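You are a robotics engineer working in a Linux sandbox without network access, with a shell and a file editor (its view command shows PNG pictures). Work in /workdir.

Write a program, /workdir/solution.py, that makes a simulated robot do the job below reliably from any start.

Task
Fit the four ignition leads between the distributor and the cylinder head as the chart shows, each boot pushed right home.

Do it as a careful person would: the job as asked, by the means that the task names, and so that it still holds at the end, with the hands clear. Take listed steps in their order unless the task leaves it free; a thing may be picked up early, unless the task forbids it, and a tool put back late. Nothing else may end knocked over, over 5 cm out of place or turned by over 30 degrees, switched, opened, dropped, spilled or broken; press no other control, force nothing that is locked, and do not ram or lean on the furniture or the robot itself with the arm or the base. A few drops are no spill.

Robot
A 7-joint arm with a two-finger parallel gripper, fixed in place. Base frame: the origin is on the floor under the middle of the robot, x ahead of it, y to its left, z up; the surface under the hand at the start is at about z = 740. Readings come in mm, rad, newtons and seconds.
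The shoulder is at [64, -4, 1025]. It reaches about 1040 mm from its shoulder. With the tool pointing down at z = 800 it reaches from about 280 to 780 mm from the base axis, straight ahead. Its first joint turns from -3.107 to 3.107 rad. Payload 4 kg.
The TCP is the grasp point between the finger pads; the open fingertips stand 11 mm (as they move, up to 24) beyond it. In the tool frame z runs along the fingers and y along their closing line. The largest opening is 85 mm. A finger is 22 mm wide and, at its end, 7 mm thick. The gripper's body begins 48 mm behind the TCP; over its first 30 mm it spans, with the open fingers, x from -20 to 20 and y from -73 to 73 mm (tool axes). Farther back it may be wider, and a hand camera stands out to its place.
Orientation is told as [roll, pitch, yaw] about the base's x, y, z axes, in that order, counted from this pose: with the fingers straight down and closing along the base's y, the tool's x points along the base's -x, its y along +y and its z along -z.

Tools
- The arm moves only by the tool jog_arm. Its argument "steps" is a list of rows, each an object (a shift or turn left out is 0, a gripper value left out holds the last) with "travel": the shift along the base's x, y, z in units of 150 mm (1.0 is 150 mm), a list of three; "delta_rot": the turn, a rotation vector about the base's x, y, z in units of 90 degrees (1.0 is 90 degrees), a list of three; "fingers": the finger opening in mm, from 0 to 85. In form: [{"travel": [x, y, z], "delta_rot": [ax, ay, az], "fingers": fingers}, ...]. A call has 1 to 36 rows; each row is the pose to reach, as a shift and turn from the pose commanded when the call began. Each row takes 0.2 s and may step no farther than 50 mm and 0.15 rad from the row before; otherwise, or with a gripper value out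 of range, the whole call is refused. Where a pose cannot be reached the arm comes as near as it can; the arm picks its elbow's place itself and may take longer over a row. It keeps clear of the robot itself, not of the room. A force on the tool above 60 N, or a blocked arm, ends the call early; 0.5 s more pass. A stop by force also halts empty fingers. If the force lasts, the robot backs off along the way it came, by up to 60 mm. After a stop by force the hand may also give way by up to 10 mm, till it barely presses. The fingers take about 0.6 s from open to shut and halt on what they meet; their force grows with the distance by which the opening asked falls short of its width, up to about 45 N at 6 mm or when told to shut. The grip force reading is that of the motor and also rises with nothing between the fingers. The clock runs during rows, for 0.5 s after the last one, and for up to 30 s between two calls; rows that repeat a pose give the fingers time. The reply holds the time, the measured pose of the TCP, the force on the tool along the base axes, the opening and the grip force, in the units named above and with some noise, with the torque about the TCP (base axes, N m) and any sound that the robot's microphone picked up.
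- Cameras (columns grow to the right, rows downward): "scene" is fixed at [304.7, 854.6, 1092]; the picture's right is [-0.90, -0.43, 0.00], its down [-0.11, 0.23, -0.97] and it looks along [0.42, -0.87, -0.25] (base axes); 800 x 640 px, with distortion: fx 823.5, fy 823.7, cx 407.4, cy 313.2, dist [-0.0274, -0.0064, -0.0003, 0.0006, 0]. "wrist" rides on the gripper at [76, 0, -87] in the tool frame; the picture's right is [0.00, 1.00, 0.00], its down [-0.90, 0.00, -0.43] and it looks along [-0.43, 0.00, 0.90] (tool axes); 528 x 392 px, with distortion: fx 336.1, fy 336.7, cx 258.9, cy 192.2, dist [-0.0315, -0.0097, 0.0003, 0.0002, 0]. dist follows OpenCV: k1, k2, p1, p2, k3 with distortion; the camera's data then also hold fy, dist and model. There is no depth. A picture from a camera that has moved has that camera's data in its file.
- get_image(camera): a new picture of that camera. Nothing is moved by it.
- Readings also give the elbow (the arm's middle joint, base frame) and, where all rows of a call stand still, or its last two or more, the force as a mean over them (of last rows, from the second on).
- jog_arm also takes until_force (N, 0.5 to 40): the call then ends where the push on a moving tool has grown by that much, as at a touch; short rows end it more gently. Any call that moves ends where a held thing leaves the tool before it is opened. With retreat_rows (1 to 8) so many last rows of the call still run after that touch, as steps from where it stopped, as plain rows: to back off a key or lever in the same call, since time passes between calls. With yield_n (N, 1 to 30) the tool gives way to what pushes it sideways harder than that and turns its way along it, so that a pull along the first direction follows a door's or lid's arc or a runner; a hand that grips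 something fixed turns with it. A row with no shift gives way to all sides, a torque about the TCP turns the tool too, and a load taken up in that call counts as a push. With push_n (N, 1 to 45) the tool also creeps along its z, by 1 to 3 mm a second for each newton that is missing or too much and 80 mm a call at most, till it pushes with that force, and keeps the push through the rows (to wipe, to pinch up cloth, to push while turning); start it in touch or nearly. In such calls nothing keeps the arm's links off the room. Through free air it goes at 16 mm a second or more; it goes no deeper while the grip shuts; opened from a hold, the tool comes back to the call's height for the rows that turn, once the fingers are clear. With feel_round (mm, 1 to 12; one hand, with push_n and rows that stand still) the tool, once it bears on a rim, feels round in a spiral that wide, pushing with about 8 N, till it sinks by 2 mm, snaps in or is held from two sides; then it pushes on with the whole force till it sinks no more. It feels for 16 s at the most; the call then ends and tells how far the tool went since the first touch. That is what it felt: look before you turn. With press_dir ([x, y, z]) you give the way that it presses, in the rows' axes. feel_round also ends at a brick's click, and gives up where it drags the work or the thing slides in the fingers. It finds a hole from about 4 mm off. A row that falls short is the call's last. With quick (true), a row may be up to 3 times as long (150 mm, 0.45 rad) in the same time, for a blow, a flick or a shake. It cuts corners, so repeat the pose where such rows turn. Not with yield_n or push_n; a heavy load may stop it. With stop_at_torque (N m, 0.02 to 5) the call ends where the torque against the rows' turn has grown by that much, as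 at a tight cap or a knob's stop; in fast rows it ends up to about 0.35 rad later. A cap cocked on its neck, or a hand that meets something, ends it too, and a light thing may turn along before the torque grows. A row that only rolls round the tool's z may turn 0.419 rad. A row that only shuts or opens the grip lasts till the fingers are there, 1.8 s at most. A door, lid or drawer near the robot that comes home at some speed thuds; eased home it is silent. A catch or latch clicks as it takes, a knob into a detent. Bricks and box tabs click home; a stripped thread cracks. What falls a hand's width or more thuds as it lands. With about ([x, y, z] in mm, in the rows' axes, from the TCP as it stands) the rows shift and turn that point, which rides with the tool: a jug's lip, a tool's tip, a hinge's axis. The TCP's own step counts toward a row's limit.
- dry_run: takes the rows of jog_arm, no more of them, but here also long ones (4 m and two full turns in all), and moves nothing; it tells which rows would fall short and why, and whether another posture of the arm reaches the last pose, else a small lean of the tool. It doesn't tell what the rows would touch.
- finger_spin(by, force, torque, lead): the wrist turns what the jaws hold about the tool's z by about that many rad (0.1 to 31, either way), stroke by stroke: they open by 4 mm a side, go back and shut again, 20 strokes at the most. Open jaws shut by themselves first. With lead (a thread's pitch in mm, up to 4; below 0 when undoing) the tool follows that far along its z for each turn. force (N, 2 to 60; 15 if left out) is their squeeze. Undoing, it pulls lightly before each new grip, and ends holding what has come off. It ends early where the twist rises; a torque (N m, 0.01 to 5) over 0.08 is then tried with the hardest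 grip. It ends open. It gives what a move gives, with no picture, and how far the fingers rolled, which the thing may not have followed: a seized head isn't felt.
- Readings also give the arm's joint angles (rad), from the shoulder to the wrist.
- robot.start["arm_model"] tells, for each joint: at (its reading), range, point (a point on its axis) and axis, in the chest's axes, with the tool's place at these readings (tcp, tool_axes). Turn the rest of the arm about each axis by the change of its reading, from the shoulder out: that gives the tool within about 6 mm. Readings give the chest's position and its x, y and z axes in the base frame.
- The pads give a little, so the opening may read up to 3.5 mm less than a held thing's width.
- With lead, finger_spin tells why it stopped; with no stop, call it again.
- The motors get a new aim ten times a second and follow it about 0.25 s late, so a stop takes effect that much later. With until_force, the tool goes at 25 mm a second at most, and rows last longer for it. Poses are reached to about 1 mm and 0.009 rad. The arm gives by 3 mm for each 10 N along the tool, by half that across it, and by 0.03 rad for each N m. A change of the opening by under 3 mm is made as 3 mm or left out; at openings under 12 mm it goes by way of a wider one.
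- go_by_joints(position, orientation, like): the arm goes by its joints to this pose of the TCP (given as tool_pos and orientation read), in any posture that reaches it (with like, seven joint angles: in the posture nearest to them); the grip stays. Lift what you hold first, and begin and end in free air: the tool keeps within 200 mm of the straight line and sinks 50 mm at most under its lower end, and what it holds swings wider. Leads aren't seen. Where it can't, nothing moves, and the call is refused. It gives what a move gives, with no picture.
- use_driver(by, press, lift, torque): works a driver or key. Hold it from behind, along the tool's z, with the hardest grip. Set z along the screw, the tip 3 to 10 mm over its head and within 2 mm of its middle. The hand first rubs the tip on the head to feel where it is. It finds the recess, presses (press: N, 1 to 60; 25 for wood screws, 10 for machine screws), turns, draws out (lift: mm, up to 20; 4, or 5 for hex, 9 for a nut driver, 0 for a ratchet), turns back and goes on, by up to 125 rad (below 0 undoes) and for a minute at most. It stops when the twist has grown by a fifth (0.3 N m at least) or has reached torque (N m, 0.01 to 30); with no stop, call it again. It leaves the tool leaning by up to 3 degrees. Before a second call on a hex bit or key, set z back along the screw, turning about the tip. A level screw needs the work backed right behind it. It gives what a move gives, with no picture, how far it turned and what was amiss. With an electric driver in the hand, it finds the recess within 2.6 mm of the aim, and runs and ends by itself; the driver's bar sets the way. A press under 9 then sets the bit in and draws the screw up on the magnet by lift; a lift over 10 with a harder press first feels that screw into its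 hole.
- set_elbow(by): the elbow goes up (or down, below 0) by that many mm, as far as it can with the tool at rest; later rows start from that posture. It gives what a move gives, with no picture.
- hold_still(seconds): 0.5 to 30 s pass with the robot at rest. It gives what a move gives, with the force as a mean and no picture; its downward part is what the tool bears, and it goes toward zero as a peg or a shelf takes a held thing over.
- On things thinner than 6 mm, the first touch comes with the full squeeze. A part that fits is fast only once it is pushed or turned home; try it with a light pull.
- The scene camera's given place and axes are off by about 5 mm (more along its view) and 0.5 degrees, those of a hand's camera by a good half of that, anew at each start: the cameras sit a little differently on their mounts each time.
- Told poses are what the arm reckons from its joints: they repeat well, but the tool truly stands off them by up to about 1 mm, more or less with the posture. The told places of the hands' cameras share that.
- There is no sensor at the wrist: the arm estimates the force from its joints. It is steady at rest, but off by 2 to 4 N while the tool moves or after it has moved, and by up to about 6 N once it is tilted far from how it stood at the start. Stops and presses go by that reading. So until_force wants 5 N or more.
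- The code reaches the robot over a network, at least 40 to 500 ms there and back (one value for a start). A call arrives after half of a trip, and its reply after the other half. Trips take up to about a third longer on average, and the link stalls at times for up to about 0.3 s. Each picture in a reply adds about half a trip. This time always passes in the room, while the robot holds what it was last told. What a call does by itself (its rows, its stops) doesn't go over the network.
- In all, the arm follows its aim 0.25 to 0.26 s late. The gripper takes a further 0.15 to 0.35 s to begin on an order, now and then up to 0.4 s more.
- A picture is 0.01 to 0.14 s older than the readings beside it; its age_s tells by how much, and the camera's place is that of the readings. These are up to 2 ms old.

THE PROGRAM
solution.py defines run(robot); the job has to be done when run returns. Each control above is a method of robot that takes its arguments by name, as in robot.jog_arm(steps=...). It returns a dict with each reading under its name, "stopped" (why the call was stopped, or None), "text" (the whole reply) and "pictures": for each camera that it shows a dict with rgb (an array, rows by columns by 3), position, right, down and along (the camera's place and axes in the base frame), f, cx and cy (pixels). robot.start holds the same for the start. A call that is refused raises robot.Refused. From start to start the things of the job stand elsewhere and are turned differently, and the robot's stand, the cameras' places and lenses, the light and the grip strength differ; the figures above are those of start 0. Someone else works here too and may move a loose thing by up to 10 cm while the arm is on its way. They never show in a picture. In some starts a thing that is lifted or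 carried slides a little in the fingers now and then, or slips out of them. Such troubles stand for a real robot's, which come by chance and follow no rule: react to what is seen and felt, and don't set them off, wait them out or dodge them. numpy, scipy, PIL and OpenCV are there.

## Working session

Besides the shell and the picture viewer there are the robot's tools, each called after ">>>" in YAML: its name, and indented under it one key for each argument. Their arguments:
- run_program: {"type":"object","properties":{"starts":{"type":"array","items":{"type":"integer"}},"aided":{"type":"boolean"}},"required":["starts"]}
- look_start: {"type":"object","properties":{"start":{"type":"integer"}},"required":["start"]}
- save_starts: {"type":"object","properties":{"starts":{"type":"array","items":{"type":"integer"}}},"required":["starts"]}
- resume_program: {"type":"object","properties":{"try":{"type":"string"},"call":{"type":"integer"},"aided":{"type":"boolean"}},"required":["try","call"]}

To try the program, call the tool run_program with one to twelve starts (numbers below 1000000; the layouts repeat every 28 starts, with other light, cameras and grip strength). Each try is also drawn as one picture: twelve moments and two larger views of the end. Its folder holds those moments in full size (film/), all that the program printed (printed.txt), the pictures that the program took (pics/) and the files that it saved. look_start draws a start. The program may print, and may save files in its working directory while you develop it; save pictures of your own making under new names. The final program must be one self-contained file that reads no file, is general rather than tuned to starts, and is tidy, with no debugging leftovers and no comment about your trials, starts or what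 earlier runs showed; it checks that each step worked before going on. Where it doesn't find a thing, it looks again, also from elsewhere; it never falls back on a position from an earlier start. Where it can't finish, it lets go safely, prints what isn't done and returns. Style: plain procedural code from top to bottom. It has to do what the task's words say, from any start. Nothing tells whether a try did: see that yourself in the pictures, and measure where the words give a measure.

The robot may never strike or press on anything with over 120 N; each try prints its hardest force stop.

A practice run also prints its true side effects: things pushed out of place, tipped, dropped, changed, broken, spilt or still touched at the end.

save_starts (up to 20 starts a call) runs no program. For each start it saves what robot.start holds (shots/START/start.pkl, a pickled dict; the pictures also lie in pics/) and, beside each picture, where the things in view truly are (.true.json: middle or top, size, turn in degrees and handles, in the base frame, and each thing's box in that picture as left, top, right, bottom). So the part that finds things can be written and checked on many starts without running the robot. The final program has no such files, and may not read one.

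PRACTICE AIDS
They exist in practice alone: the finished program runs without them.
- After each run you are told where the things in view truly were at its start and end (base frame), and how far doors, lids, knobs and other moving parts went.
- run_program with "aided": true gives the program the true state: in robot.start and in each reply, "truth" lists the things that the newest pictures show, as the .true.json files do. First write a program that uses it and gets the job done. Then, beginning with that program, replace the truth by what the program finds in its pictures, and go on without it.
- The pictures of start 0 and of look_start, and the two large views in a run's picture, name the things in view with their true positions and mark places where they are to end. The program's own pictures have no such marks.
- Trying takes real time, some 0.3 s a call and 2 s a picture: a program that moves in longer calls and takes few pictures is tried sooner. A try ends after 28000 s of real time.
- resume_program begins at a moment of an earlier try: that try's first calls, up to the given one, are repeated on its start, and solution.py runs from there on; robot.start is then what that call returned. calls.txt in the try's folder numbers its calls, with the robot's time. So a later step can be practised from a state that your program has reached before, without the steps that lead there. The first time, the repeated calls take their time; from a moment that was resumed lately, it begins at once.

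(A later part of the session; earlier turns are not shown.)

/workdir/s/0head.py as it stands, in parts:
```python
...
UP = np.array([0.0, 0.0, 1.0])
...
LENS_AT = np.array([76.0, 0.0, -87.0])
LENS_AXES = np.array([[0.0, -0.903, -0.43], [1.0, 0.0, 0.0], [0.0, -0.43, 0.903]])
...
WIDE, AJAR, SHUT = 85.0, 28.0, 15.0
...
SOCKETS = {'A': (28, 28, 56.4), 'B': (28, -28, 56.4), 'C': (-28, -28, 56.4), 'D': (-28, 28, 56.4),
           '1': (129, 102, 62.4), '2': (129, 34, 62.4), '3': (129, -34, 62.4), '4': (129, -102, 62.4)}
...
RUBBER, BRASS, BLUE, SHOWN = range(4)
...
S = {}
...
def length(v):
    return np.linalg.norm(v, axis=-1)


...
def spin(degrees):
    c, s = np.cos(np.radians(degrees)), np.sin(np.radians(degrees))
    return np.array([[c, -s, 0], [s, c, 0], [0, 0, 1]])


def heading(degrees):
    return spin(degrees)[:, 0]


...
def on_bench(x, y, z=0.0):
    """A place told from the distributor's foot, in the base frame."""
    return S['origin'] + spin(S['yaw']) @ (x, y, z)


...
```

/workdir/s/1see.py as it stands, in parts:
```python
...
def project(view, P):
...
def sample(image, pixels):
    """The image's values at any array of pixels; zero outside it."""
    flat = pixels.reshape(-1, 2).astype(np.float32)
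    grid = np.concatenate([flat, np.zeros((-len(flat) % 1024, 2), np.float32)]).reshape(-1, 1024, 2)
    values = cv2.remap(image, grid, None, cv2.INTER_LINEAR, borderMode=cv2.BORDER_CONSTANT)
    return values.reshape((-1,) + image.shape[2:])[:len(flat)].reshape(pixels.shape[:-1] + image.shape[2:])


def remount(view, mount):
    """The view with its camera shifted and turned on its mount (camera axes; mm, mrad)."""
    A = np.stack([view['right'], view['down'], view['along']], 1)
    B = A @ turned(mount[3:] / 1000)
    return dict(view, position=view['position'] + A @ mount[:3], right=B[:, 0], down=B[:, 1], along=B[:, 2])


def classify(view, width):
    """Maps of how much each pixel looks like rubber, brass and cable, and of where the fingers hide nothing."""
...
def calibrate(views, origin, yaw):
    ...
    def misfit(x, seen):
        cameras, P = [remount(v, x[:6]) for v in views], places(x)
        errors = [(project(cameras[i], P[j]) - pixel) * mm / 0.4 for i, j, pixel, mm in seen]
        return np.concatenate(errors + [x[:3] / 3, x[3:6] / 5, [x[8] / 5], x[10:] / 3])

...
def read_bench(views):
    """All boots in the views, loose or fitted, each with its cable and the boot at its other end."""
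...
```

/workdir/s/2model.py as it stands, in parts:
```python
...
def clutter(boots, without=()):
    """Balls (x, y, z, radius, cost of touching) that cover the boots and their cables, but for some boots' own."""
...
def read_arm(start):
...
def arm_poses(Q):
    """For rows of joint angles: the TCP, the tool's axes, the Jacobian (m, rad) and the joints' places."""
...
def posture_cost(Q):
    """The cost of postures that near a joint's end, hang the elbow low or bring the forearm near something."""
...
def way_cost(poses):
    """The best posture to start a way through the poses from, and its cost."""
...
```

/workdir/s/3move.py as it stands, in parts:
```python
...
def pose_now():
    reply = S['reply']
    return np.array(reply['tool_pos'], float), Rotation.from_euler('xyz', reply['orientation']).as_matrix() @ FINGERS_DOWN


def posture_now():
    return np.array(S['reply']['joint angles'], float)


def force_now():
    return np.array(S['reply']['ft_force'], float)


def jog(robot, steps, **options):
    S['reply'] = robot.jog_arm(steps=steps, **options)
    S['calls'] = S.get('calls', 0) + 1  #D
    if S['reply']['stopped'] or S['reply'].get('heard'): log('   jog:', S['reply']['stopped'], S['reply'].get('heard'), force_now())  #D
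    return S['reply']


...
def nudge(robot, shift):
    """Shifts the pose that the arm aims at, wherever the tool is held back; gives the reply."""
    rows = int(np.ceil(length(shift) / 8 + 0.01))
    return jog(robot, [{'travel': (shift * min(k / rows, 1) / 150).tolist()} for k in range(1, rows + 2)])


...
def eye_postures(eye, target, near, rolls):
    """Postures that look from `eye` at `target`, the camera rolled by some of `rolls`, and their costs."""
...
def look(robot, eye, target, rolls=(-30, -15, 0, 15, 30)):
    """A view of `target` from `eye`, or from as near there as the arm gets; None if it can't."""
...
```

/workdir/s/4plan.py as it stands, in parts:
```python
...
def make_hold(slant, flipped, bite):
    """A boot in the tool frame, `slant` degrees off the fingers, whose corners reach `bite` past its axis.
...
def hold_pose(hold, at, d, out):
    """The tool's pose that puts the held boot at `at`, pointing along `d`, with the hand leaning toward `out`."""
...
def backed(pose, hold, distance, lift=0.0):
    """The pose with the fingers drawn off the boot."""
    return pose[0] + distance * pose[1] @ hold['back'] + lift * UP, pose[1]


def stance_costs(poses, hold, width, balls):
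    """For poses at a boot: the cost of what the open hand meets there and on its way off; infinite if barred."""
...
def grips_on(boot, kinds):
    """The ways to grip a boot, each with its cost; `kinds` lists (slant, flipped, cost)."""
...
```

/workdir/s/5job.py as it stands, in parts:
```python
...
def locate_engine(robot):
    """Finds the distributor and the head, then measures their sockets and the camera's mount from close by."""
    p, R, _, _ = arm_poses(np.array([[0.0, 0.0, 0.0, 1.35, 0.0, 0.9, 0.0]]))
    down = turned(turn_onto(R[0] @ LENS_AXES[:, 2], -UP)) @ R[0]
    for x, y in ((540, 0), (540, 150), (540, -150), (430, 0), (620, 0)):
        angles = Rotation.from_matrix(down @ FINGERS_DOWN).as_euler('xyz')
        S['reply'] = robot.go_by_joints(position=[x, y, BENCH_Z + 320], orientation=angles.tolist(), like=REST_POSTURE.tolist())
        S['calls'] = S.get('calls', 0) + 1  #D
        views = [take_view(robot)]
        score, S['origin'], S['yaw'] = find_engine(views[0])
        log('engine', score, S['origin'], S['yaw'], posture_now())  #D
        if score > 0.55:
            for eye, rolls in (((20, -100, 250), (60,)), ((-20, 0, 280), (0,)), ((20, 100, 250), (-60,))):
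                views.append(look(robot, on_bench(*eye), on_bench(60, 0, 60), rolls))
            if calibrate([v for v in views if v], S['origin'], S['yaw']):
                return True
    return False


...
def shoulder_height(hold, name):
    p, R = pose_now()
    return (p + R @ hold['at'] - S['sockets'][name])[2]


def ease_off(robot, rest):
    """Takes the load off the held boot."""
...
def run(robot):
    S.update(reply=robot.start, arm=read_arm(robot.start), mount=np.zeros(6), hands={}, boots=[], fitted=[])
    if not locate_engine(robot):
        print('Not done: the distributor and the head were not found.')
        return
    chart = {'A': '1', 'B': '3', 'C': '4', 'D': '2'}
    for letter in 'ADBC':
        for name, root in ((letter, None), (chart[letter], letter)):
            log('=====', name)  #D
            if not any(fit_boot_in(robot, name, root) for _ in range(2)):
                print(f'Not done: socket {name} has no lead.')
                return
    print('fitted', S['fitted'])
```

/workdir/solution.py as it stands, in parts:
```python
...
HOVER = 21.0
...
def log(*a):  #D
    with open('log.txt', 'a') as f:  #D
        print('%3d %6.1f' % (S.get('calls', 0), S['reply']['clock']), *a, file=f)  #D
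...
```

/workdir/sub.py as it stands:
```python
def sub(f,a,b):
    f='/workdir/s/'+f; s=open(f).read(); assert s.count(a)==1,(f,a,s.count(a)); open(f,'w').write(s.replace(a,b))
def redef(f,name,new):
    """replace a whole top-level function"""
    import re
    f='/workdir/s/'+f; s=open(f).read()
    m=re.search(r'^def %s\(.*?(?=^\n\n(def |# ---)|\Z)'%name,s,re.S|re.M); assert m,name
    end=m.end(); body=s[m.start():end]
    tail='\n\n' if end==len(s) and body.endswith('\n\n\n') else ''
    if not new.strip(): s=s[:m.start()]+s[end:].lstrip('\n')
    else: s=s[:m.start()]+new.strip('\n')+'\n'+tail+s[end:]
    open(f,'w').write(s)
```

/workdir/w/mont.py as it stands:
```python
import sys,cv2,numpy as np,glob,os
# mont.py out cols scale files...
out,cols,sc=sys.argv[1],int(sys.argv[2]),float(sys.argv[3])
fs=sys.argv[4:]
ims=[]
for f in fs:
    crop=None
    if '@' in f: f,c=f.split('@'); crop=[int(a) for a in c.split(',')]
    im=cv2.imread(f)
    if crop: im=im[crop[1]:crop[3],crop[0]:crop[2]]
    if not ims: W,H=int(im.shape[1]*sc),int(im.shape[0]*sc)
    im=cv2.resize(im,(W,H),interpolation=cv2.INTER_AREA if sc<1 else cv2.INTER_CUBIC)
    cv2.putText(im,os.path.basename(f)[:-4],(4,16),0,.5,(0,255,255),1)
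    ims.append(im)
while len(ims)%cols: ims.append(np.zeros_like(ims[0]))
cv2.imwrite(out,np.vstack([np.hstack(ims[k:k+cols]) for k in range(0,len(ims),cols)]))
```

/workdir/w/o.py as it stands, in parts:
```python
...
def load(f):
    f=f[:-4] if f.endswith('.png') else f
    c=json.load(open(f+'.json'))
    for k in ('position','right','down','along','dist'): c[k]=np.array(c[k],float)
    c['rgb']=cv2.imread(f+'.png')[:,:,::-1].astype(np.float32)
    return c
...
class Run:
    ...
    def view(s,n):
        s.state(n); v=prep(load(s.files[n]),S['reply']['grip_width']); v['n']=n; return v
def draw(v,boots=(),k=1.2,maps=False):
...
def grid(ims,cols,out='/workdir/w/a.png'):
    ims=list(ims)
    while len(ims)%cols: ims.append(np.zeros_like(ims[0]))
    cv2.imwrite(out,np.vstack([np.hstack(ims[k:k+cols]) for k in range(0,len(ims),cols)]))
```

View /workdir/runs/010_start15/film.png

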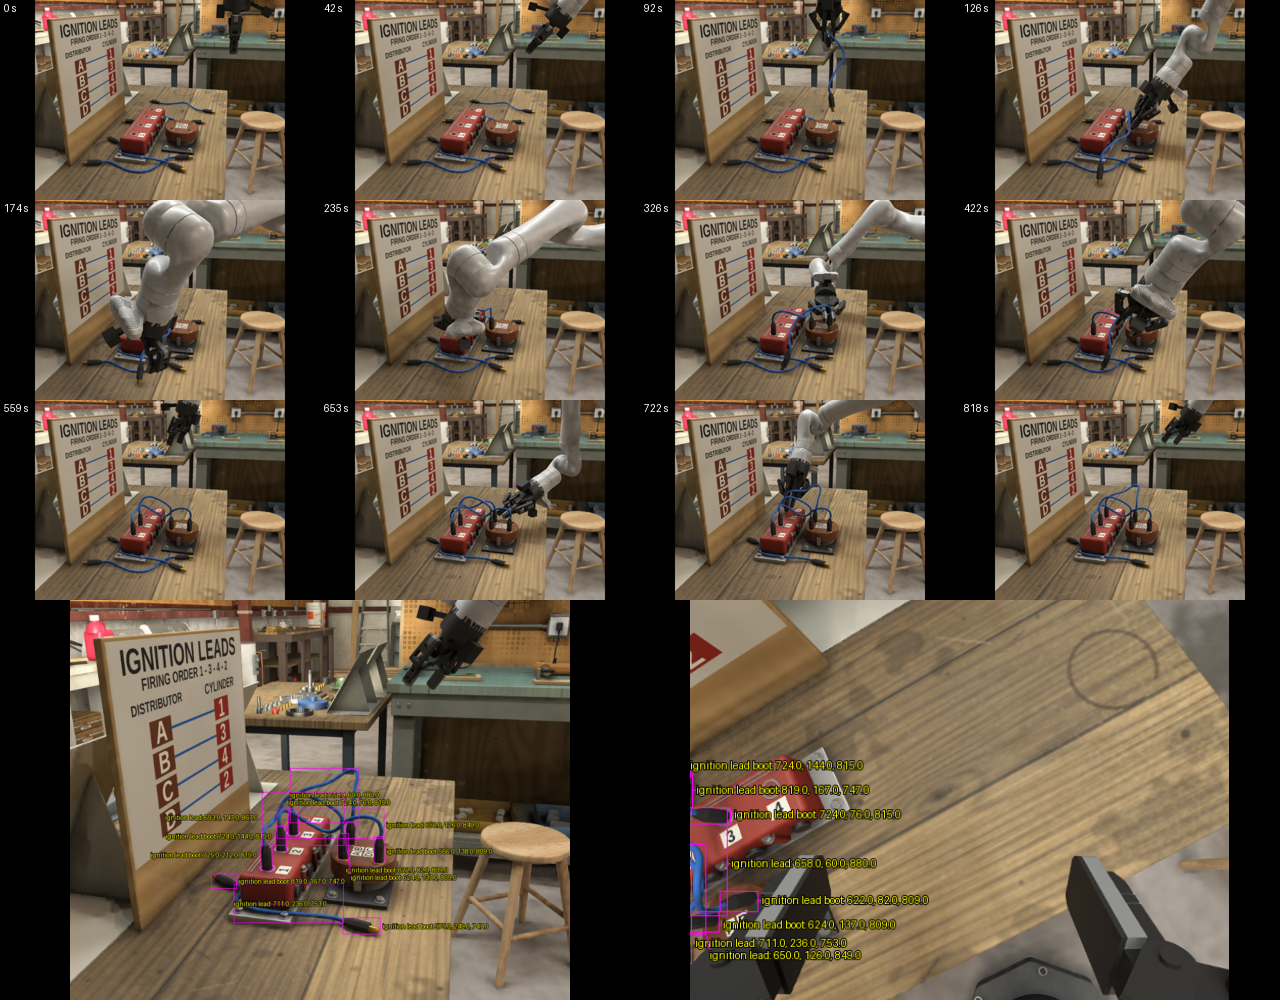

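```bash
cd /workdir && cat > w/t1.py <<'E'
exec(open('/workdir/w/o.py').read())
r=Run(sys.argv[1]); ns=range(int(sys.argv[2]),int(sys.argv[3])+1); name=sys.argv[4]
views=[r.view(n) for n in ns]
S['boots']=B=read_bench(views)
kinds = [(25, False, 0.1), (35, False, 0.0), (45, False, 0.0), (55, False, 0.3), (65, False, 0.6),(75,False,.8),(90,False,1),
             (75, True, 0.5), (90, True, 1.0)]
for b in B:
    if b['socket'] or (b['mate'] and b['mate']['socket']): continue
    print(b['at']-S['origin'],b['d'])
    for k in kinds:
        g=grips_on(b,[k]); g.sort(key=lambda g:g['cost'])
        print(' ',k,len(g),[(round(x['cost'],1),x['hold']['kind'][2],x['width'],round(way_cost([backed(x['pose'],x['hold'],45,35),x['pose']])[1],1)) for x in g[:4]])
    balls=clutter(B,[b,b['mate']])
leans=np.arange(0,360,15)
for k in kinds:
    hold=make_hold(k[0],k[1],6.3)
    c=stance_costs([hold_pose(hold, S['sockets'][name], -UP, heading(l)) for l in leans],hold,AJAR,balls)
    print(k,np.round(c,0))
grid([draw(v,B,.9) for v in views],4)
E
python3 w/t1.py 010_start15 77 83 C; python3 w/t1.py 010_start18 96 102 C
```

```text
[-33.23 142.97   6.12] [-0.97  0.23 -0.01]
  (25, False, 0.1) 0 []
  (35, False, 0.0) 0 []
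  (45, False, 0.0) 0 []
  (55, False, 0.3) 0 []
  (65, False, 0.6) 1 [(np.float64(2.1), 4.5, 28.0, np.float64(0.1))]
  (75, False, 0.8) 1 [(np.float64(2.3), 4.5, 28.0, np.float64(0.1))]
  (90, False, 1) 1 [(np.float64(2.5), 4.5, 28.0, np.float64(0.1))]
  (75, True, 0.5) 1 [(np.float64(2.0), 4.5, 28.0, np.float64(0.0))]
  (90, True, 1.0) 1 [(np.float64(2.5), 4.5, 28.0, np.float64(0.0))]
[235.01  52.02   5.69] [ 0.91 -0.42 -0.05]
  (25, False, 0.1) 0 []
  (35, False, 0.0) 0 []
  (45, False, 0.0) 0 []
  (55, False, 0.3) 0 []
  (65, False, 0.6) 3 [(np.float64(36.4), 4.5, 28.0, np.float64(0.1)), (np.float64(37.1), 4.5, 21.0, np.float64(0.1)), (np.float64(38.6), 6.3, 28.0, np.float64(0.1))]
  (75, False, 0.8) 0 []
  (90, False, 1) 0 []
  (75, True, 0.5) 0 []
  (90, True, 1.0) 0 []
(25, False, 0.1) [17. 22. 15. 11. 13. 11.  9. 10.  9.  4.  2.  0.  0.  0.  0.  0.  0.  0.  1.  6. 10. 12. 19. 18.]
(35, False, 0.0) [30. 43. 38. 35. 31. 23. 13. 17. 20. 11.  1.  0.  0.  0.  0.  0.  0.  0.  0.  1.  9. 22. 33. 29.]
(45, False, 0.0) [inf inf inf inf 47. 40. 17. 29. 29. 15.  1.  0.  0.  0.  0.  0.  0.  0.  0.  0.  6. 25. inf inf]
(55, False, 0.3) [inf inf inf inf inf 55. 23. 39. 38. 19.  0.  0. inf inf inf  0.  0.  0.  0.  0.  1. inf inf inf]
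(65, False, 0.6) [inf inf inf inf inf 78. 35. 50. 45. 26.  0.  0. inf inf inf  0.  0.  0.  0.  0.  1. inf inf inf]
(75, False, 0.8) [inf inf inf inf inf inf 46. 59. 55. 30.  0.  0. inf inf inf  0.  0.  0.  0.  0.  1. inf inf inf]
(90, False, 1) [inf inf inf inf inf inf inf inf inf inf inf inf inf inf inf inf inf inf inf inf inf inf inf inf]
(75, True, 0.5) [inf inf inf inf inf inf 46. 59. 55. 30.  0.  0. inf inf inf  0.  0.  0.  0.  0.  1. inf inf inf]
(90, True, 1.0) [inf inf inf inf inf inf inf inf inf inf inf inf  0.  0.  0.  0.  0.  0.  0. inf inf inf inf inf]
[-37.21 168.58   4.31] [-0.95  0.31  0.01]
  (25, False, 0.1) 0 []
  (35, False, 0.0) 0 []
  (45, False, 0.0) 0 []
  (55, False, 0.3) 0 []
  (65, False, 0.6) 0 []
  (75, False, 0.8) 0 []
  (90, False, 1) 0 []
  (75, True, 0.5) 0 []
  (90, True, 1.0) 0 []
[229.08  62.41   3.95] [ 0.88 -0.47 -0.01]
  (25, False, 0.1) 0 []
  (35, False, 0.0) 0 []
  (45, False, 0.0) 0 []
  (55, False, 0.3) 0 []
  (65, False, 0.6) 0 []
  (75, False, 0.8) 0 []
  (90, False, 1) 0 []
  (75, True, 0.5) 0 []
  (90, True, 1.0) 0 []
(25, False, 0.1) [10. 12. 13.  9. 10.  7.  6.  8.  8.  4.  1.  0.  0.  0.  0.  0.  0.  0.  1.  4.  6.  9. 13. 14.]
(35, False, 0.0) [16. 19. 29. 25. 24. 16. 10. 16. 20. inf inf inf inf  0.  0.  0.  0.  0.  1.  4.  8. 19. 27. 22.]
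(45, False, 0.0) [inf inf inf 38. 38. 34. 16. 30. 30. inf inf inf inf inf  0.  0.  0.  0.  0.  3.  8. 27. inf inf]
(55, False, 0.3) [inf inf inf inf inf 54. 26. 41. 37. inf inf inf inf inf  0.  0.  0.  0.  0.  1.  6. inf inf inf]
(65, False, 0.6) [inf inf inf inf inf 80. 41. 51. 45. inf inf inf inf inf  0.  0.  0.  0.  0.  0.  4. inf inf inf]
(75, False, 0.8) [inf inf inf inf inf inf inf inf inf inf inf inf inf inf inf inf inf inf inf inf inf inf inf inf]
(90, False, 1) [inf inf inf inf inf inf inf inf inf inf inf inf inf inf inf inf inf inf inf inf inf inf inf inf]
(75, True, 0.5) [ inf  inf  inf  inf  inf 103.  49.  59.  55.  inf  inf  inf  inf  inf   0.   0.   0.   0.   0.   0.   2.  inf  inf  inf]
(90, True, 1.0) [inf inf inf inf inf inf inf inf inf inf inf inf inf inf  0.  0.  0. inf inf inf inf inf inf inf]
```

```bash
cd /workdir && awk '$1>=38 && $1<=71' runs/010_start18/log.txt | sed -E 's/  +/ /g' | cut -c1-110; echo; grep -B4 -h "snap" runs/010_start18/log.txt | sed -E 's/  +/ /g' | cut -c1-110; grep -h snap runs/010_start{0,2,15}/log.txt | awk '{printf "%s ", $NF}'; grep -h calib runs/*/log.txt | sed -E 's/  +/ /g' | tail -12
```

```text
 38 91.1 hand 15 [-0.88 -0.26 -0.48] [ 0. -0. -0.] 14.8 ERR [-0.51 0.9 -2.22] tilt 0/1 yaw 24/112.0
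 42 94.3 push [-0. -0. -3.] [ 1.3 0.5 -0.1] sh [ 0.6 0.01 15.45]
 43 95.2 push [-0. -0. -3.] [0.5 0.3 2.8] sh [ 0.38 0.16 13.29]
 44 96.2 push [ 0.1 0.06 -3. ] [-0.2 0.4 7.8] sh [ 0.41 0.17 13.37]
 45 97.2 push [ 0.01 0.11 -3. ] [-1.3 0.2 13.7] sh [ 0.49 0.05 13.33]
 46 98.2 push [-0.26 0.1 -3. ] [-2.3 0.1 19.4] sh [ 0.74 0.08 13.33]
 47 99.2 push [-0.59 0.07 -3. ] [-1.1 -0.7 24.5] sh [ 0.79 0.13 13.37]
 49 101.3 press A rim [3. 1.1 1.9]
 53 105.4 push [-0. -0. -3.] [ 0.3 -0.9 0.2] sh [ 0.96 -0.04 15.76]
 54 106.4 push [-0. -0. -3.] [-0.1 -0.6 0.8] sh [ 0.48 0.06 12.56]
 55 107.4 push [-0. -0. -3.] [-1.9 -0.6 5. ] sh [ 0.32 -0.04 12.34]
 56 108.3 push [-0.38 -0.12 -3. ] [-3. -0.6 6.5] sh [-0.63 -0.31 9.56]
 57 109.3 push [-0.79 -0.18 -3. ] [-2.4 -0.9 10.3] sh [-0.6 -0.01 8.75]
 58 110.3 push [-0.88 -0.27 -3. ] [-0.5 -0.1 11.5] sh [-1.14 -0.31 6.05]
 59 111.3 push [-0.54 -0.16 -3. ] [-1.2 -0.3 15.2] sh [-0.87 -0.14 5.31]
 60 112.2 push [-0.51 -0.14 -3. ] [-1.2 0.2 21. ] sh [-0.94 -0.14 5. ]
 61 113.2 push [-0.49 -0.03 -3. ] [-1.9 0.3 24.9] sh [-1.04 -0.19 5.04]
 62 114.2 push [-0.63 0.05 -3. ] [-1.3 0.7 30.3] sh [-1.08 -0.16 4.76]
 63 115.2 push [-0.57 0.16 -3. ] [-1.7 -0.5 35.8] sh [-0.93 0.04 4.46]
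 64 116.2 push [-0.63 -0.02 -3. ] [-0.6 -0.1 38.7] sh [-0.93 0.24 4.15]
 65 117.2 push [-0.43 -0.03 -3. ] [-1.5 -0.6 44.2] sh [-1.04 0.56 3.36]
 66 118.1 push [-0.52 -0.13 -3. ] [-0.6 -0.2 47.9] sh [-1. 0.99 2.67]
 67 119.1 push [-0.38 -0.11 -3. ] [-0.7 0.3 50. ] sh [-1.02 1.31 1.68]
 68 120.3 jog: None snap [ 3.2 3.6 28.4]
 71 123.4 press A stuck [3.2 1.5 0.9]

 64 116.2 push [-0.63 -0.02 -3. ] [-0.6 -0.1 38.7] sh [-0.93 0.24 4.15]
 65 117.2 push [-0.43 -0.03 -3. ] [-1.5 -0.6 44.2] sh [-1.04 0.56 3.36]
 66 118.1 push [-0.52 -0.13 -3. ] [-0.6 -0.2 47.9] sh [-1. 0.99 2.67]
 67 119.1 push [-0.38 -0.11 -3. ] [-0.7 0.3 50. ] sh [-1.02 1.31 1.68]
 68 120.3 jog: None snap [ 3.2 3.6 28.4]
--
156 211.3 push [ 0.6 0.27 -3. ] [ 2.8 -0.1 47.9] sh [-1.14 1.65 1.77]
157 212.2 push [ 0.86 0.12 -3. ] [ 2.7 -2.4 49. ] sh [-1.07 2.15 1.18]
158 213.2 push [ 0.97 -0.42 -3. ] [ 3.8 -1.1 48.8] sh [-0.99 2.29 0.45]
159 214.2 push [ 1.25 -0.43 -3. ] [ 3.6 -1. 49.1] sh [-1.13 2.59 -0.54]
161 216.6 jog: None snap [-5.5 5.4 33. ]
--
231 341.8 push [-0.57 -0.22 -3. ] [-0.4 -0.2 25.8] sh [-0.72 0.57 4.43]
232 342.8 push [-0.36 -0.15 -3. ] [-0.7 -1.1 30.6] sh [-0.79 0.52 4.2 ]
233 343.8 push [-0.32 -0.29 -3. ] [-0.5 1.1 34.4] sh [-0.99 0.44 3.33]
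234 344.7 push [-0.26 0.07 -3. ] [-0.4 -0.4 38.1] sh [-0.88 0.76 2.18]
235 345.7 jog: None snap [-0.9 1.9 41.8]
--
285 419.6 push [-0.47 -0.18 -3. ] [-1.2 -0.3 21.5] sh [-1.35 0.1 5.86]
286 420.6 push [-0.47 -0.15 -3. ] [-1.6 -0.4 24.2] sh [-1.12 -0.03 4.98]
287 421.6 push [-0.56 -0.16 -3. ] [-1.4 -0.2 28.4] sh [-1.25 -0.09 5. ]
288 422.5 push [-0.56 -0.12 -3. ] [-1.2 0.1 32.7] sh [-1.2 -0.05 4.93]
289 423.5 jog: None snap [ 1.4 2.8 30.9]
--
356 524.1 push [-0.45 0.12 -3. ] [-1.3 1.2 33.3] sh [-1.09 0.7 4.26]
357 525.0 push [-0.48 0.3 -3. ] [-0.3 1.4 37.1] sh [-0.84 0.83 3.64]
358 526.0 push [-0.3 0.43 -3. ] [-1.2 1.3 41.4] sh [-1.38 1.13 2.9 ]
359 527.0 push [-0.39 0.48 -3. ] [-1.9 0.3 43.3] sh [-1.24 1.34 0.9 ]
360 528.0 jog: None snap [-0.6 1.4 47.4]
--
425 619.8 push [-0.4 0.24 -3. ] [-2.1 1. 28. ] sh [-0.95 -0.32 6.21]
426 620.8 push [-0.62 0.32 -3. ] [-2.8 -0.2 32.3] sh [-0.87 -0.23 5.8 ]
427 621.8 push [-0.87 0.12 -3. ] [-1.8 0.2 35. ] sh [-0.94 -0.29 5.22]
428 622.8 push [-0.8 0.1 -3. ] [-1.1 0.2 36.3] sh [-0.83 0.27 3.38]
429 623.7 jog: None snap [ 2.3 2.2 36.3]
--
497 720.8 push [-0.42 -0.22 -3. ] [ 0.4 1.4 37.9] sh [-0.45 0.93 4.97]
498 721.8 push [-0.13 0.17 -3. ] [ 0. 1.4 41.7] sh [0.15 1.19 4.28]
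499 722.7 push [-0.07 0.37 -3. ] [-1.3 1.4 46.9] sh [0.42 1.16 3.64]
500 723.7 push [-0.29 0.46 -3. ] [-1.5 0.4 47.6] sh [0.77 1.42 2.66]
501 724.7 jog: None snap [-0.8 1.7 45.9]
--
553 802.4 push [-0.36 0.23 -3. ] [ 0. -0.5 13.9] sh [-1.23 1.1 5.98]
554 803.3 push [-0.18 0.01 -3. ] [-1. -0.5 17.5] sh [-1.3 1.16 5.41]
555 804.3 push [-0.29 -0.09 -3. ] [-2.2 -0.5 21.7] sh [-1.25 1.11 4.94]
556 805.3 push [-0.59 -0.15 -3. ] [-2. -0.4 23.2] sh [-1.21 1.17 3.47]
557 806.3 jog: None snap [ 2. 0.2 21.8]
23.9] 28.2] 24.4] 26.8] 21.8] 23.6] 22.6] 31.3] 25.5] 20.6] 25.4] 20.9] 29.7] 23.2] ] 24.6] 40.7] ] 31.7] 33.3] 34.7] 24.5]  14 41.3 calib [ 0.31 0.37 -3.73 1.58 -0.34 -2.32 0.86 -0.08 0.3 -0.1 -0.1 -0.03 0.13] 32 32
 12 36.5 calib [ 0.65 -3.23 -0.33 -4.87 6.83 -0.21 0.97 -4.66 0.43 0.75 -0.03 0.07 -0.21] 39 39
 14 42.8 calib [ 0.09 1.71 3.91 -1.03 5.88 -0.09 -1.93 -2.44 -0.19 0.03 0.03 -0.01 0.06] 32 32
 17 44.4 calib [-1.69 1.28 -0.49 2.33 0.15 -0.06 0.86 2.45 -0.42 0.09 -0.02 -0.17 0.02] 39 39
 12 36.9 calib [ 0.6 -3.11 -0.29 -4.6 6.97 -0.09 0.96 -4.66 0.36 0.73 -0.04 0.1 -0.23] 39 39
 9 29.7 calib [-1.01 2.25 -2.22 1.68 1.87 -0.53 -0.48 0.52 0.13 -0. -0.07 -0.1 -0.23] 31 31
 14 43.0 calib [-0.15 1.5 3.82 -1.64 6.39 0.8 -1.95 -2.32 -0.02 0. 0.01 -0.07 -0.06] 32 32
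 8 18.2 calib [-1.79 0.99 -0.9 1.27 -0.62 3.19 0.89 2.72 -0.04 -0.13 0.04 0.01 -0.16] 28 28
 8 21.3 calib [ 0.74 -3.16 0.33 -4.33 7.15 -1.23 1.07 -2.97 -0.15 -0.17 -0.19 -0.08 -0.04] 28 28
 6 16.3 calib [-1.16 0.57 -0.18 0.67 1.94 -1.32 -0.14 0.48 -2.1 -0.02 0.07 0.04 -0.25] 20 20
 6 15.7 calib [-0.39 2.51 2.26 -0.58 5.75 1.07 -2.58 -2.02 0.96 -0. 0.15 -0.04 0.11] 20 20
```

```bash
cd /workdir && cat > w/t2.py <<'E'
exec(open('/workdir/w/o.py').read())
r=Run('010_start15'); v0=r.view(2); S['boots']=[]; S['yaw']=0
print(S['arm']['range'].T)
def mk(q):
    p,R,_,_=arm_poses(q[None]); A=R[0]@LENS_AXES
    return dict(v0,position=p[0]+R[0]@LENS_AT,right=A[:,0],down=A[:,1],along=A[:,2])
def test(st):
  for ox in (495,595):
    for oy in (-90,110):
        S['origin']=np.array([ox,oy,740.]); q=np.array([0,.12,0,1.78,0,.8,0]); views=[mk(q)]; info=[]
        for eye,roll in st:
            Q,c=eye_postures(on_bench(*eye),on_bench(70,0,60),q,(roll-20,roll,roll+20))
            if len(Q): q=Q[np.argmin(c)]; views.append(mk(q)); info.append(round(posture_cost(q[None])[0],1))
            else: info.append(None)
        local=np.array(list(SOCKETS.values()),float)
        shown=classify(v0,85)[...,SHOWN]
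        def f(x):
            P=S['origin']+x[6:9]+local@spin(x[9]).T; P0=S['origin']+local
            return np.concatenate([(project(remount(v,x[:6]),P)*(length(P0-v['position'])/v['f']/.4*(sample(shown,project(v,P0))>.9))[:,None]).ravel() for v in views]+[x[:3]/3,x[3:6]/5,[x[8]/5]])
        J=np.stack([(f(e*.01)-f(e*0))/.01 for e in np.eye(10)],1)
        print(ox,oy,np.array(info),(np.abs(J).sum(1)>0).sum()//2-3,np.sqrt(np.diag(np.linalg.inv(J.T@J))))
test([((20,-100,250),60),((20,100,250),-60)])
test([((50,-140,230),110),((-30,-90,230),60),((70,0,250),0),((-30,90,230),-60),((50,140,230),-110)])
test([((70,-150,220),90),((-50,-60,210),130),((90,0,250),0),((-50,60,210),-130),((70,150,220),-90)])
test([((70,-150,220),-90),((-50,-60,210),-130),((90,0,250),0),((-50,60,210),130),((70,150,220),90)])
E
python3 w/t2.py
```

```text
[[-3.05 -2.2  -3.05  0.03 -3.05 -2.04 -3.05]
 [ 3.05  2.2   3.05  2.53  3.05  2.04  3.05]]
495 -90 [0. 0.] 20 [0.52 1.24 2.01 2.09 1.41 3.28 1.04 0.33 2.03 0.21]
495 110 [0. 0.] 19 [0.34 1.47 2.28 2.37 1.13 3.09 1.47 0.33 2.28 0.2 ]
595 -90 [0. 0.] 20 [0.46 1.45 2.29 1.84 1.83 2.7  1.46 0.28 2.28 0.18]
595 110 [0. 0.] 20 [0.44 1.46 2.29 1.97 1.77 2.54 1.46 0.28 2.28 0.17]
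495 -90 [0.  0.  0.  0.2 0. ] 42 [0.22 0.35 0.35 1.22 0.8  2.22 0.17 0.2  0.32 0.13]
495 110 [0.  0.2 0.  0.1 0. ] 41 [0.22 0.35 0.34 1.28 0.81 2.03 0.16 0.19 0.3  0.12]
595 -90 [0. 0. 0. 0. 0.] 41 [0.3  0.33 0.31 1.19 1.26 2.05 0.16 0.19 0.27 0.13]
595 110 [0. 0. 0. 0. 0.] 42 [0.27 0.33 0.33 1.17 1.13 1.8  0.16 0.17 0.3  0.12]
495 -90 [0. 0. 0. 0. 0.] 46 [0.21 0.32 0.31 1.19 0.8  2.12 0.11 0.18 0.31 0.13]
495 110 [0. 0. 0. 0. 0.] 43 [0.21 0.31 0.32 1.19 0.82 1.85 0.12 0.17 0.3  0.11]
595 -90 [0. 0. 0. 0. 0.] 44 [0.28 0.29 0.3  1.06 1.24 1.99 0.13 0.18 0.27 0.13]
595 110 [0. 0. 0. 0. 0.] 44 [0.27 0.28 0.3  1.08 1.19 1.79 0.14 0.17 0.28 0.12]
495 -90 [2.3 6.3 0.  0.  0. ] 48 [0.19 0.23 0.16 0.98 0.75 1.74 0.06 0.15 0.11 0.1 ]
495 110 [0.  0.3 0.  0.9 2.9] 47 [0.19 0.25 0.16 1.04 0.76 1.64 0.06 0.14 0.11 0.1 ]
595 -90 [None np.float64(8.0) np.float64(0.0) np.float64(0.0) np.float64(0.0)] 40 [0.24 0.23 0.18 0.94 1.   1.49 0.08 0.13 0.13 0.09]
595 110 [np.float64(0.0) np.float64(8.0) np.float64(0.0) np.float64(0.4) None] 38 [0.26 0.26 0.19 1.09 1.04 1.53 0.08 0.14 0.13 0.1 ]
```

```bash
cd /workdir && cat > build.py <<'E'
import glob,sys,re
src=''.join(open(f).read() for f in sorted(glob.glob('/workdir/s/[0-9]*.py')))
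if 'final' in sys.argv:
    src=''.join(l for l in src.splitlines(True) if not l.rstrip().endswith('#D'))
for a in sys.argv[1:]:
    if a.endswith('.py'):
        src+='''

def resume(robot, name, n):
    with open('/workdir/runs/%s/meta.pkl' % name, 'rb') as f:
        for _ in range(n): m = pickle.load(f)
    S.update(m); S.update(reply=robot.start, hands={}, npic=0, snaps=0)

'''+open(a).read()
compile(src,'solution.py','exec')
open('/workdir/solution.py','w').write(src)
print(len(src.splitlines()),'lines')
E
cat > /tmp/e.py <<'E'
exec(open('sub.py').read())
sub('5job.py',"""            for eye, rolls in (((20, -100, 250), (60,)), ((-20, 0, 280), (0,)), ((20, 100, 250), (-60,))):
                views.append(look(robot, on_bench(*eye), on_bench(60, 0, 60), rolls))
""","""            for *eye, roll in ((70, -150, 220, 90), (-50, -60, 210, 130), (90, 0, 250, 0), (-50, 60, 210, -130), (70, 150, 220, -90)):
                views.append(look(robot, on_bench(*eye), on_bench(70, 0, 60), (roll - 20, roll, roll + 20)))
""")
sub('1see.py',"[x[8] / 5], x[10:] / 3]","[x[8] / 1.5], x[10:] / 3]")
sub('3move.py',"""    S['reply'] = robot.jog_arm(steps=steps, **options)
""","""    S['reply'] = robot.jog_arm(steps=steps, **options)
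    S['snaps'] += 'snap' in (S['reply'].get('heard') or '')
""")
sub('5job.py',"hands={}, boots=[], fitted=[])","hands={}, boots=[], fitted=[], snaps=0)")
redef('5job.py','press','''
def wiggle(robot):
    """Rocks the held boot once round, so that its pin doesn't bind."""
    circle = [1.3 * heading(angle) for angle in range(0, 361, 45)] + [np.zeros(3)] * 2
    jog(robot, [{'travel': (shift / 150).tolist()} for shift in circle])


def press(robot, hold, name):
    """Pushes the boot straight down, giving way sideways; tells whether it went 'home', met the 'rim' or 'stuck'."""
    nudge(robot, -3 * UP)
    rest, snaps, outcome = force_now(), S['snaps'], 'stuck'
    push = shift = np.zeros(3)
    for _ in range(30):
        shift = np.r_[0.2 * push[:2] + 0.5 * shift[:2], -3.0] if push[2] > 2 else -3.0 * UP
        stopped = nudge(robot, shift)['stopped']
        push, height = force_now() - rest, shoulder_height(hold, name)
        log('   push', shift, push, S['reply']['ft_torque'], 'sh', pose_now()[0] + pose_now()[1] @ hold['at'] - S['sockets'][name])  #D
        if push[2] > 20 and height > 9.5:
            outcome = 'rim'
        elif push[2] > 28 and S['snaps'] == snaps:
            wiggle(robot)
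            log('   push wiggled', force_now() - rest, 'sh', pose_now()[0] + pose_now()[1] @ hold['at'] - S['sockets'][name])  #D
        if outcome == 'rim' or S['snaps'] > snaps or push[2] > 49 or height < -6 or stopped:
            break
    if S['snaps'] > snaps and force_now()[2] - rest[2] < 40:
        nudge(robot, -2 * UP)
    ease_off(robot, rest)
    log('press', name, outcome, S['snaps'] > snaps, force_now() - rest)  #D
    return 'home' if S['snaps'] > snaps else outcome
''')
E
python3 /tmp/e.py; cat > w/x1.py <<'E'
def run(robot):
    resume(robot,'010_start18',15)
    p,R=pose_now()
    hold=make_hold(55,False,4.5); hold.update(at=(S['sockets']['A']+HOVER*UP-p)@R,d=-UP@R)
    print(press(robot,hold,'A'))
E
python3 build.py w/x1.py; sed -n 48,52p runs/010_start18/calls.txt | cut -c1-150
```

```text
1293 lines
48 100.3 s jog_arm
49 101.3 s jog_arm
50 102.5 s jog_arm
51 103.5 s jog_arm
52 104.4 s jog_arm
```

>>> resume_program:
  try: "010_start18"
  call: 50

```text
start 18: the program ran to its end; ended at 111 s after 8 calls; force stops 0; side effects: ig lead3 is still touched; picture: runs/011_start18/film.png
truly, at the start (base frame, mm): ignition lead middle [609.0, 50.0, 753.0]; ignition lead boot middle [471.0, 74.0, 747.0], turned 72.0 degrees; ignition lead boot middle [713.0, -22.0, 747.0], turned 62.0 degrees; ignition lead middle [533.0, 220.0, 744.0]; ignition lead boot middle [410.0, 167.0, 747.0], turned 103.0 degrees; ignition lead boot middle [667.0, 227.0, 747.0], turned 103.0 degrees; ignition lead middle [585.0, -320.0, 744.0]; ignition lead boot middle [451.0, -311.0, 747.0], turned 97.0 degrees; ignition lead boot middle [713.0, -281.0, 747.0], turned 97.0 degrees; ignition lead middle [577.0, -398.0, 744.0]; ignition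 lead boot middle [444.0, -422.0, 747.0], turned 111.0 degrees; ignition lead boot middle [691.0, -329.0, 747.0], turned 111.0 degrees
truly, at the end (base frame, mm): ignition lead middle [609.0, 50.0, 753.0]; ignition lead boot middle [471.0, 74.0, 747.0], turned 72.0 degrees; ignition lead boot middle [713.0, -22.0, 747.0], turned 62.0 degrees; ignition lead middle [533.0, 220.0, 744.0]; ignition lead boot middle [410.0, 167.0, 747.0], turned 103.0 degrees; ignition lead boot middle [667.0, 227.0, 747.0], turned 103.0 degrees; ignition lead middle [585.0, -320.0, 744.0]; ignition lead boot middle [451.0, -311.0, 747.0], turned 97.0 degrees; ignition lead boot middle [713.0, -281.0, 747.0], turned 97.0 degrees; ignition lead middle [593.0, -5.0, 842.0]; ignition lead boot middle [524.0, -64.0, 824.0], turned 112.0 degrees; ignition lead boot middle [656.0, 87.0, 765.0], turned 20.0 degrees
rim
```

>>> resume_program:
  try: "010_start18"
  call: 51

```text
start 18: the program ran to its end; ended at 134 s after 23 calls; force stops 0; side effects: ig lead3 is still touched; picture: runs/012_start18/film.png
truly, at the start (base frame, mm): ignition lead middle [609.0, 50.0, 753.0]; ignition lead boot middle [471.0, 74.0, 747.0], turned 72.0 degrees; ignition lead boot middle [713.0, -22.0, 747.0], turned 62.0 degrees; ignition lead middle [533.0, 220.0, 744.0]; ignition lead boot middle [410.0, 167.0, 747.0], turned 103.0 degrees; ignition lead boot middle [667.0, 227.0, 747.0], turned 103.0 degrees; ignition lead middle [585.0, -320.0, 744.0]; ignition lead boot middle [451.0, -311.0, 747.0], turned 97.0 degrees; ignition lead boot middle [713.0, -281.0, 747.0], turned 97.0 degrees; ignition lead middle [577.0, -398.0, 744.0]; ignition lead boot middle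 [444.0, -422.0, 747.0], turned 111.0 degrees; ignition lead boot middle [691.0, -329.0, 747.0], turned 111.0 degrees
truly, at the end (base frame, mm): ignition lead middle [609.0, 50.0, 753.0]; ignition lead boot middle [471.0, 74.0, 747.0], turned 72.0 degrees; ignition lead boot middle [713.0, -22.0, 747.0], turned 62.0 degrees; ignition lead middle [533.0, 220.0, 744.0]; ignition lead boot middle [410.0, 167.0, 747.0], turned 103.0 degrees; ignition lead boot middle [667.0, 227.0, 747.0], turned 103.0 degrees; ignition lead middle [585.0, -320.0, 744.0]; ignition lead boot middle [451.0, -311.0, 747.0], turned 97.0 degrees; ignition lead boot middle [713.0, -281.0, 747.0], turned 97.0 degrees; ignition lead middle [594.0, -6.0, 834.0]; ignition lead boot middle [523.0, -63.0, 809.0], turned 112.0 degrees; ignition lead boot middle [661.0, 88.0, 765.0], turned 19.0 degrees
home
```

```bash
cd /workdir && sed -E 's/  +/ /g' runs/011_start18/log.txt | tail -4;  sed -E 's/  +/ /g' runs/012_start18/log.txt
```

```text
 4 106.4 push [ 0.24 0.08 -3. ] [ 0.1 0.2 11.3] [0.1, 0.22, 0.3] sh [ 0.2 -0.32 14.44]
 5 107.4 push [ 0.14 0.08 -3. ] [-0.5 -1. 16.8] [0.17, 0.26, 0.33] sh [ 0.25 -0.27 14.38]
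 6 108.3 push [-0.03 -0.16 -3. ] [-1.9 -1. 23.1] [0.28, 0.25, 0.26] sh [ 0.33 -0.22 14.4 ]
 8 110.5 press A rim False [1.1 0.4 0.2]
 2 105.4 push [-0. -0. -3.] [ 0.3 -0.9 0.2] [-0.07, 0.15, 0.33] sh [-0.29 -0. 15.1 ]
 3 106.4 push [-0. -0. -3.] [-0.1 -0.6 0.8] [-0.04, 0.12, 0.04] sh [-0.65 -0.1 11.9 ]
 4 107.4 push [-0. -0. -3.] [-1.9 -0.6 5. ] [0.07, 0.23, 0.1] sh [-0.81 -0.22 11.66]
 5 108.3 push [-0.38 -0.12 -3. ] [-3. -0.6 6.5] [0.04, 0.14, 0.11] sh [-1.79 -0.17 8.91]
 6 109.3 push [-0.79 -0.18 -3. ] [-2.4 -0.9 10.3] [0.41, 0.3, 0.23] sh [-1.82 -0.17 7.99]
 7 110.3 push [-0.88 -0.27 -3. ] [-0.5 -0.1 11.5] [0.06, 0.09, 0.12] sh [-1.96 0.03 5.29]
 8 111.3 push [-0.54 -0.16 -3. ] [-1.2 -0.3 15.2] [0.16, 0.05, 0.18] sh [-1.99 -0.09 4.65]
 9 112.2 push [-0.51 -0.14 -3. ] [-1.2 0.2 21. ] [0.25, -0.03, 0.1] sh [-2.06 -0.09 4.33]
 10 113.2 push [-0.49 -0.03 -3. ] [-1.9 0.3 24.9] [0.25, 0.0, 0.11] sh [-2.06 -0.16 4.15]
 11 114.2 push [-0.63 0.05 -3. ] [-1.3 0.7 30.3] [0.24, 0.01, 0.08] sh [-2.1 -0.11 3.89]
 12 117.0 push wiggled [-0.7 0.9 28.9] sh [-2.11 0.11 3.33]
 13 118.0 push [-0.57 0.16 -3. ] [-1. -0.2 34.1] [0.22, -0.04, 0.03] sh [-2.04 0.14 3.15]
 14 120.8 push wiggled [-1.9 1.1 33.9] sh [-1.91 0.29 2.79]
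 15 121.7 push [-0.49 0.04 -3. ] [-0.1 0.4 38.6] [0.3, -0.02, 0.09] sh [-1.98 0.39 2.68]
 16 124.5 push wiggled [-0.9 1.2 37.1] sh [-1.91 0.77 1.76]
 17 125.5 push [-0.26 0.1 -3. ] [-1.6 1.1 40.8] [0.4, -0.05, 0.1] sh [-2.15 0.87 1.14]
 18 128.3 jog: None snap [-0.3 3.1 37.6]
 18 128.3 push wiggled [-1.1 1.1 38.8] sh [-1.83 1.32 -0.6 ]
 23 133.5 press A stuck True [3.3 0.2 0. ]
```

```bash
cd /workdir && cat > w/x2.py <<'E'
def run(robot):
    S.update(reply=robot.start, arm=read_arm(robot.start), mount=np.zeros(6), hands={}, boots=[], fitted=[], snaps=0)
    locate_engine(robot)
    log(S['origin'],S['yaw'],S['sockets']['A'],S['sockets']['1'])
    for eye in ((-40,0,400),(-20,150,380),(-20,-150,380)):
        v=look(robot,on_bench(*eye),on_bench(284,0,200),range(0,360,30))
        log(v and v['n'],posture_now(),pose_now()[0])
E
python3 build.py w/x2.py
```

```text
1295 lines
```

>>> run_program:
  starts: [18,15,5]
  aided: true

```text
start 18: the program ran to its end; ended at 54 s after 22 calls; force stops 0; side effects: none; picture: runs/013_start18/film.png
truly, at the start (base frame, mm): ignition lead middle [609.0, 50.0, 753.0]; ignition lead boot middle [471.0, 74.0, 747.0], turned 72.0 degrees; ignition lead boot middle [713.0, -22.0, 747.0], turned 62.0 degrees; ignition lead middle [533.0, 220.0, 744.0]; ignition lead boot middle [410.0, 167.0, 747.0], turned 103.0 degrees; ignition lead boot middle [667.0, 227.0, 747.0], turned 103.0 degrees; ignition lead middle [585.0, -320.0, 744.0]; ignition lead boot middle [451.0, -311.0, 747.0], turned 97.0 degrees; ignition lead boot middle [713.0, -281.0, 747.0], turned 97.0 degrees; ignition lead middle [577.0, -398.0, 744.0]; ignition lead boot middle [444.0, -422.0, 747.0], turned 111.0 degrees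; ignition lead boot middle [691.0, -329.0, 747.0], turned 111.0 degrees
truly, at the end (base frame, mm): ignition lead middle [609.0, 50.0, 753.0]; ignition lead boot middle [471.0, 74.0, 747.0], turned 72.0 degrees; ignition lead boot middle [713.0, -22.0, 747.0], turned 62.0 degrees; ignition lead middle [533.0, 220.0, 744.0]; ignition lead boot middle [410.0, 167.0, 747.0], turned 103.0 degrees; ignition lead boot middle [667.0, 227.0, 747.0], turned 103.0 degrees; ignition lead middle [585.0, -320.0, 744.0]; ignition lead boot middle [451.0, -311.0, 747.0], turned 97.0 degrees; ignition lead boot middle [713.0, -281.0, 747.0], turned 97.0 degrees; ignition lead middle [577.0, -398.0, 744.0]; ignition lead boot middle [444.0, -422.0, 747.0], turned 111.0 degrees; ignition lead boot middle [691.0, -329.0, 747.0], turned 111.0 degrees

start 15: the program ran to its end; ended at 62 s after 22 calls; force stops 0; side effects: none; picture: runs/013_start15/film.png
truly, at the start (base frame, mm): ignition lead middle [714.0, 238.0, 753.0]; ignition lead boot middle [579.0, 273.0, 747.0], turned 65.0 degrees; ignition lead boot middle [819.0, 162.0, 747.0], turned 64.0 degrees; ignition lead middle [686.0, 282.0, 744.0]; ignition lead boot middle [570.0, 216.0, 747.0], turned 109.0 degrees; ignition lead boot middle [819.0, 303.0, 747.0], turned 109.0 degrees; ignition lead middle [695.0, -40.0, 749.0]; ignition lead boot middle [557.0, -41.0, 748.0], turned 101.0 degrees; ignition lead boot middle [816.0, 11.0, 748.0], turned 99.0 degrees; ignition lead middle [645.0, -216.0, 744.0]; ignition lead boot middle [524.0, -158.0, 747.0], turned 75.0 degrees; ignition lead boot middle [779.0, -227.0, 747.0], turned 75.0 degrees
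truly, at the end (base frame, mm): ignition lead middle [714.0, 238.0, 753.0]; ignition lead boot middle [579.0, 273.0, 747.0], turned 65.0 degrees; ignition lead boot middle [819.0, 162.0, 747.0], turned 64.0 degrees; ignition lead middle [686.0, 282.0, 744.0]; ignition lead boot middle [570.0, 216.0, 747.0], turned 109.0 degrees; ignition lead boot middle [819.0, 303.0, 747.0], turned 109.0 degrees; ignition lead middle [695.0, -40.0, 749.0]; ignition lead boot middle [557.0, -41.0, 748.0], turned 101.0 degrees; ignition lead boot middle [816.0, 11.0, 748.0], turned 99.0 degrees; ignition lead middle [645.0, -216.0, 744.0]; ignition lead boot middle [524.0, -158.0, 747.0], turned 75.0 degrees; ignition lead boot middle [779.0, -227.0, 747.0], turned 75.0 degrees

start 5: the program ran to its end; ended at 59 s after 26 calls; force stops 0; side effects: none; picture: runs/013_start5/film.png
truly, at the start (base frame, mm): ignition lead middle [705.0, 94.0, 753.0]; ignition lead boot middle [568.0, 111.0, 747.0], turned 73.0 degrees; ignition lead boot middle [820.0, 33.0, 747.0], turned 72.0 degrees; ignition lead middle [677.0, 280.0, 744.0]; ignition lead boot middle [543.0, 280.0, 747.0], turned 79.0 degrees; ignition lead boot middle [802.0, 232.0, 747.0], turned 79.0 degrees; ignition lead middle [689.0, -270.0, 744.0]; ignition lead boot middle [558.0, -239.0, 747.0], turned 87.0 degrees; ignition lead boot middle [822.0, -252.0, 747.0], turned 87.0 degrees; ignition lead middle [688.0, -392.0, 744.0]; ignition lead boot middle [560.0, -349.0, 747.0], turned 82.0 degrees; ignition lead boot middle [822.0, -386.0, 747.0], turned 82.0 degrees
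truly, at the end (base frame, mm): ignition lead middle [705.0, 94.0, 753.0]; ignition lead boot middle [568.0, 111.0, 747.0], turned 73.0 degrees; ignition lead boot middle [820.0, 33.0, 747.0], turned 72.0 degrees; ignition lead middle [677.0, 280.0, 744.0]; ignition lead boot middle [543.0, 280.0, 747.0], turned 79.0 degrees; ignition lead boot middle [802.0, 232.0, 747.0], turned 79.0 degrees; ignition lead middle [689.0, -270.0, 744.0]; ignition lead boot middle [558.0, -239.0, 747.0], turned 87.0 degrees; ignition lead boot middle [822.0, -252.0, 747.0], turned 87.0 degrees; ignition lead middle [688.0, -392.0, 744.0]; ignition lead boot middle [560.0, -349.0, 747.0], turned 82.0 degrees; ignition lead boot middle [822.0, -386.0, 747.0], turned 82.0 degrees; leaflet middle [996.0, -310.0, 873.0], turned 90.0 degrees
```

```bash
cd /workdir && cat runs/013_*/log.txt | sed -E 's/  +/ /g' | cut -c1-160; python3 w/mont.py w/a.png 3 0.9 $(for d in runs/013_*; do ls $d/pics/*wrist.png | tail -3; done)
```

```text
 2 8.2 engine 0.7470211 [594. 113. 740.] 0.0 [-0.02 0.12 -0.02 1.78 0. 0.8 0. ]
 4 12.3 routes [1.4 0. ]
 15 38.5 calib [ 0.55 -2.59 0.01 -2.29 8.41 -4.8 0.92 -3.09 -0.1 0.09 -0.04 -0.13 -0.07] 44 44
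 15 38.5 [594.92 109.91 740. ] 0.08749441203380444 [622.87 137.95 796.3 ] [723.72 211.98 802.23]
 17 48.7 7 [-0.18 0.41 -0.64 1.38 0.55 0.92 2.56] [ 666.3 109.8 1107.7]
 19 52.6 8 [ 0.36 0.58 -0.38 1.14 0.82 1.22 1.79] [ 675.2 209. 1095.5]
 22 61.0 9 [-0.12 0.27 -0.29 2.18 2.7 0.5 2.23] [ 648.7 30.8 1066.5]
 2 8.6 engine 0.86180854 [496. -91. 740.] 0.0 [-0.01 0.12 -0.01 1.78 0.01 0.8 0. ]
 8 19.4 routes [11.21 0. ]
 15 32.6 calib [-0.98 1.64 -2.02 0.76 1.56 0.87 -1.35 0.7 -0.26 -0.15 0.03 -0.02 -0.42] 44 44
 15 32.6 [494.65 -90.3 740. ] -0.14632925306780253 [522.72 -62.37 796.14] [623.94 11.35 801.72]
 17 42.4 7 [-0.04 0.09 -0.35 2.24 1.7 0.72 2.8 ] [ 549.3 -59.2 1081.6]
 19 45.7 8 [ 0.1 0.3 -0.41 1.62 0.88 1.15 2.23] [ 581.2 23.5 1092.4]
 22 54.1 9 [-0.12 0.08 0.48 2.11 -1.38 0.48 -0.09] [ 556.2 -169. 1080.9]
 2 7.9 engine 0.86934686 [591. -41. 740.] 0.0 [ 0.02 0.12 0.03 1.79 -0.02 0.79 0.02]
 8 20.4 routes [5.48 0. ]
 15 34.7 calib [ 0.37 -2.06 0.9 2.5 -0.46 0.16 3.35 1.04 0.11 -0.1 0.01 -0.02 -0.07] 45 45
 15 34.7 [594.35 -39.96 740. ] -0.10177973116078315 [622.4 -12.01 796.51] [723.54 61.79 802.44]
 15 34.7 routes [14.9 0. ]
 20 47.3 7 [-1.35 0.89 -1.34 2.06 0.56 -0.2 1.3 ] [ 640.7 -66.3 1068.2]
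 23 52.3 8 [-0.45 0.39 -0.87 1.64 0.91 0.71 1.42] [ 666. 46. 1091.2]
 26 58.2 9 [-1.16 1.28 -1.58 1.05 0.33 1.19 2.57] [ 676.6 -174.3 1069.2]
```

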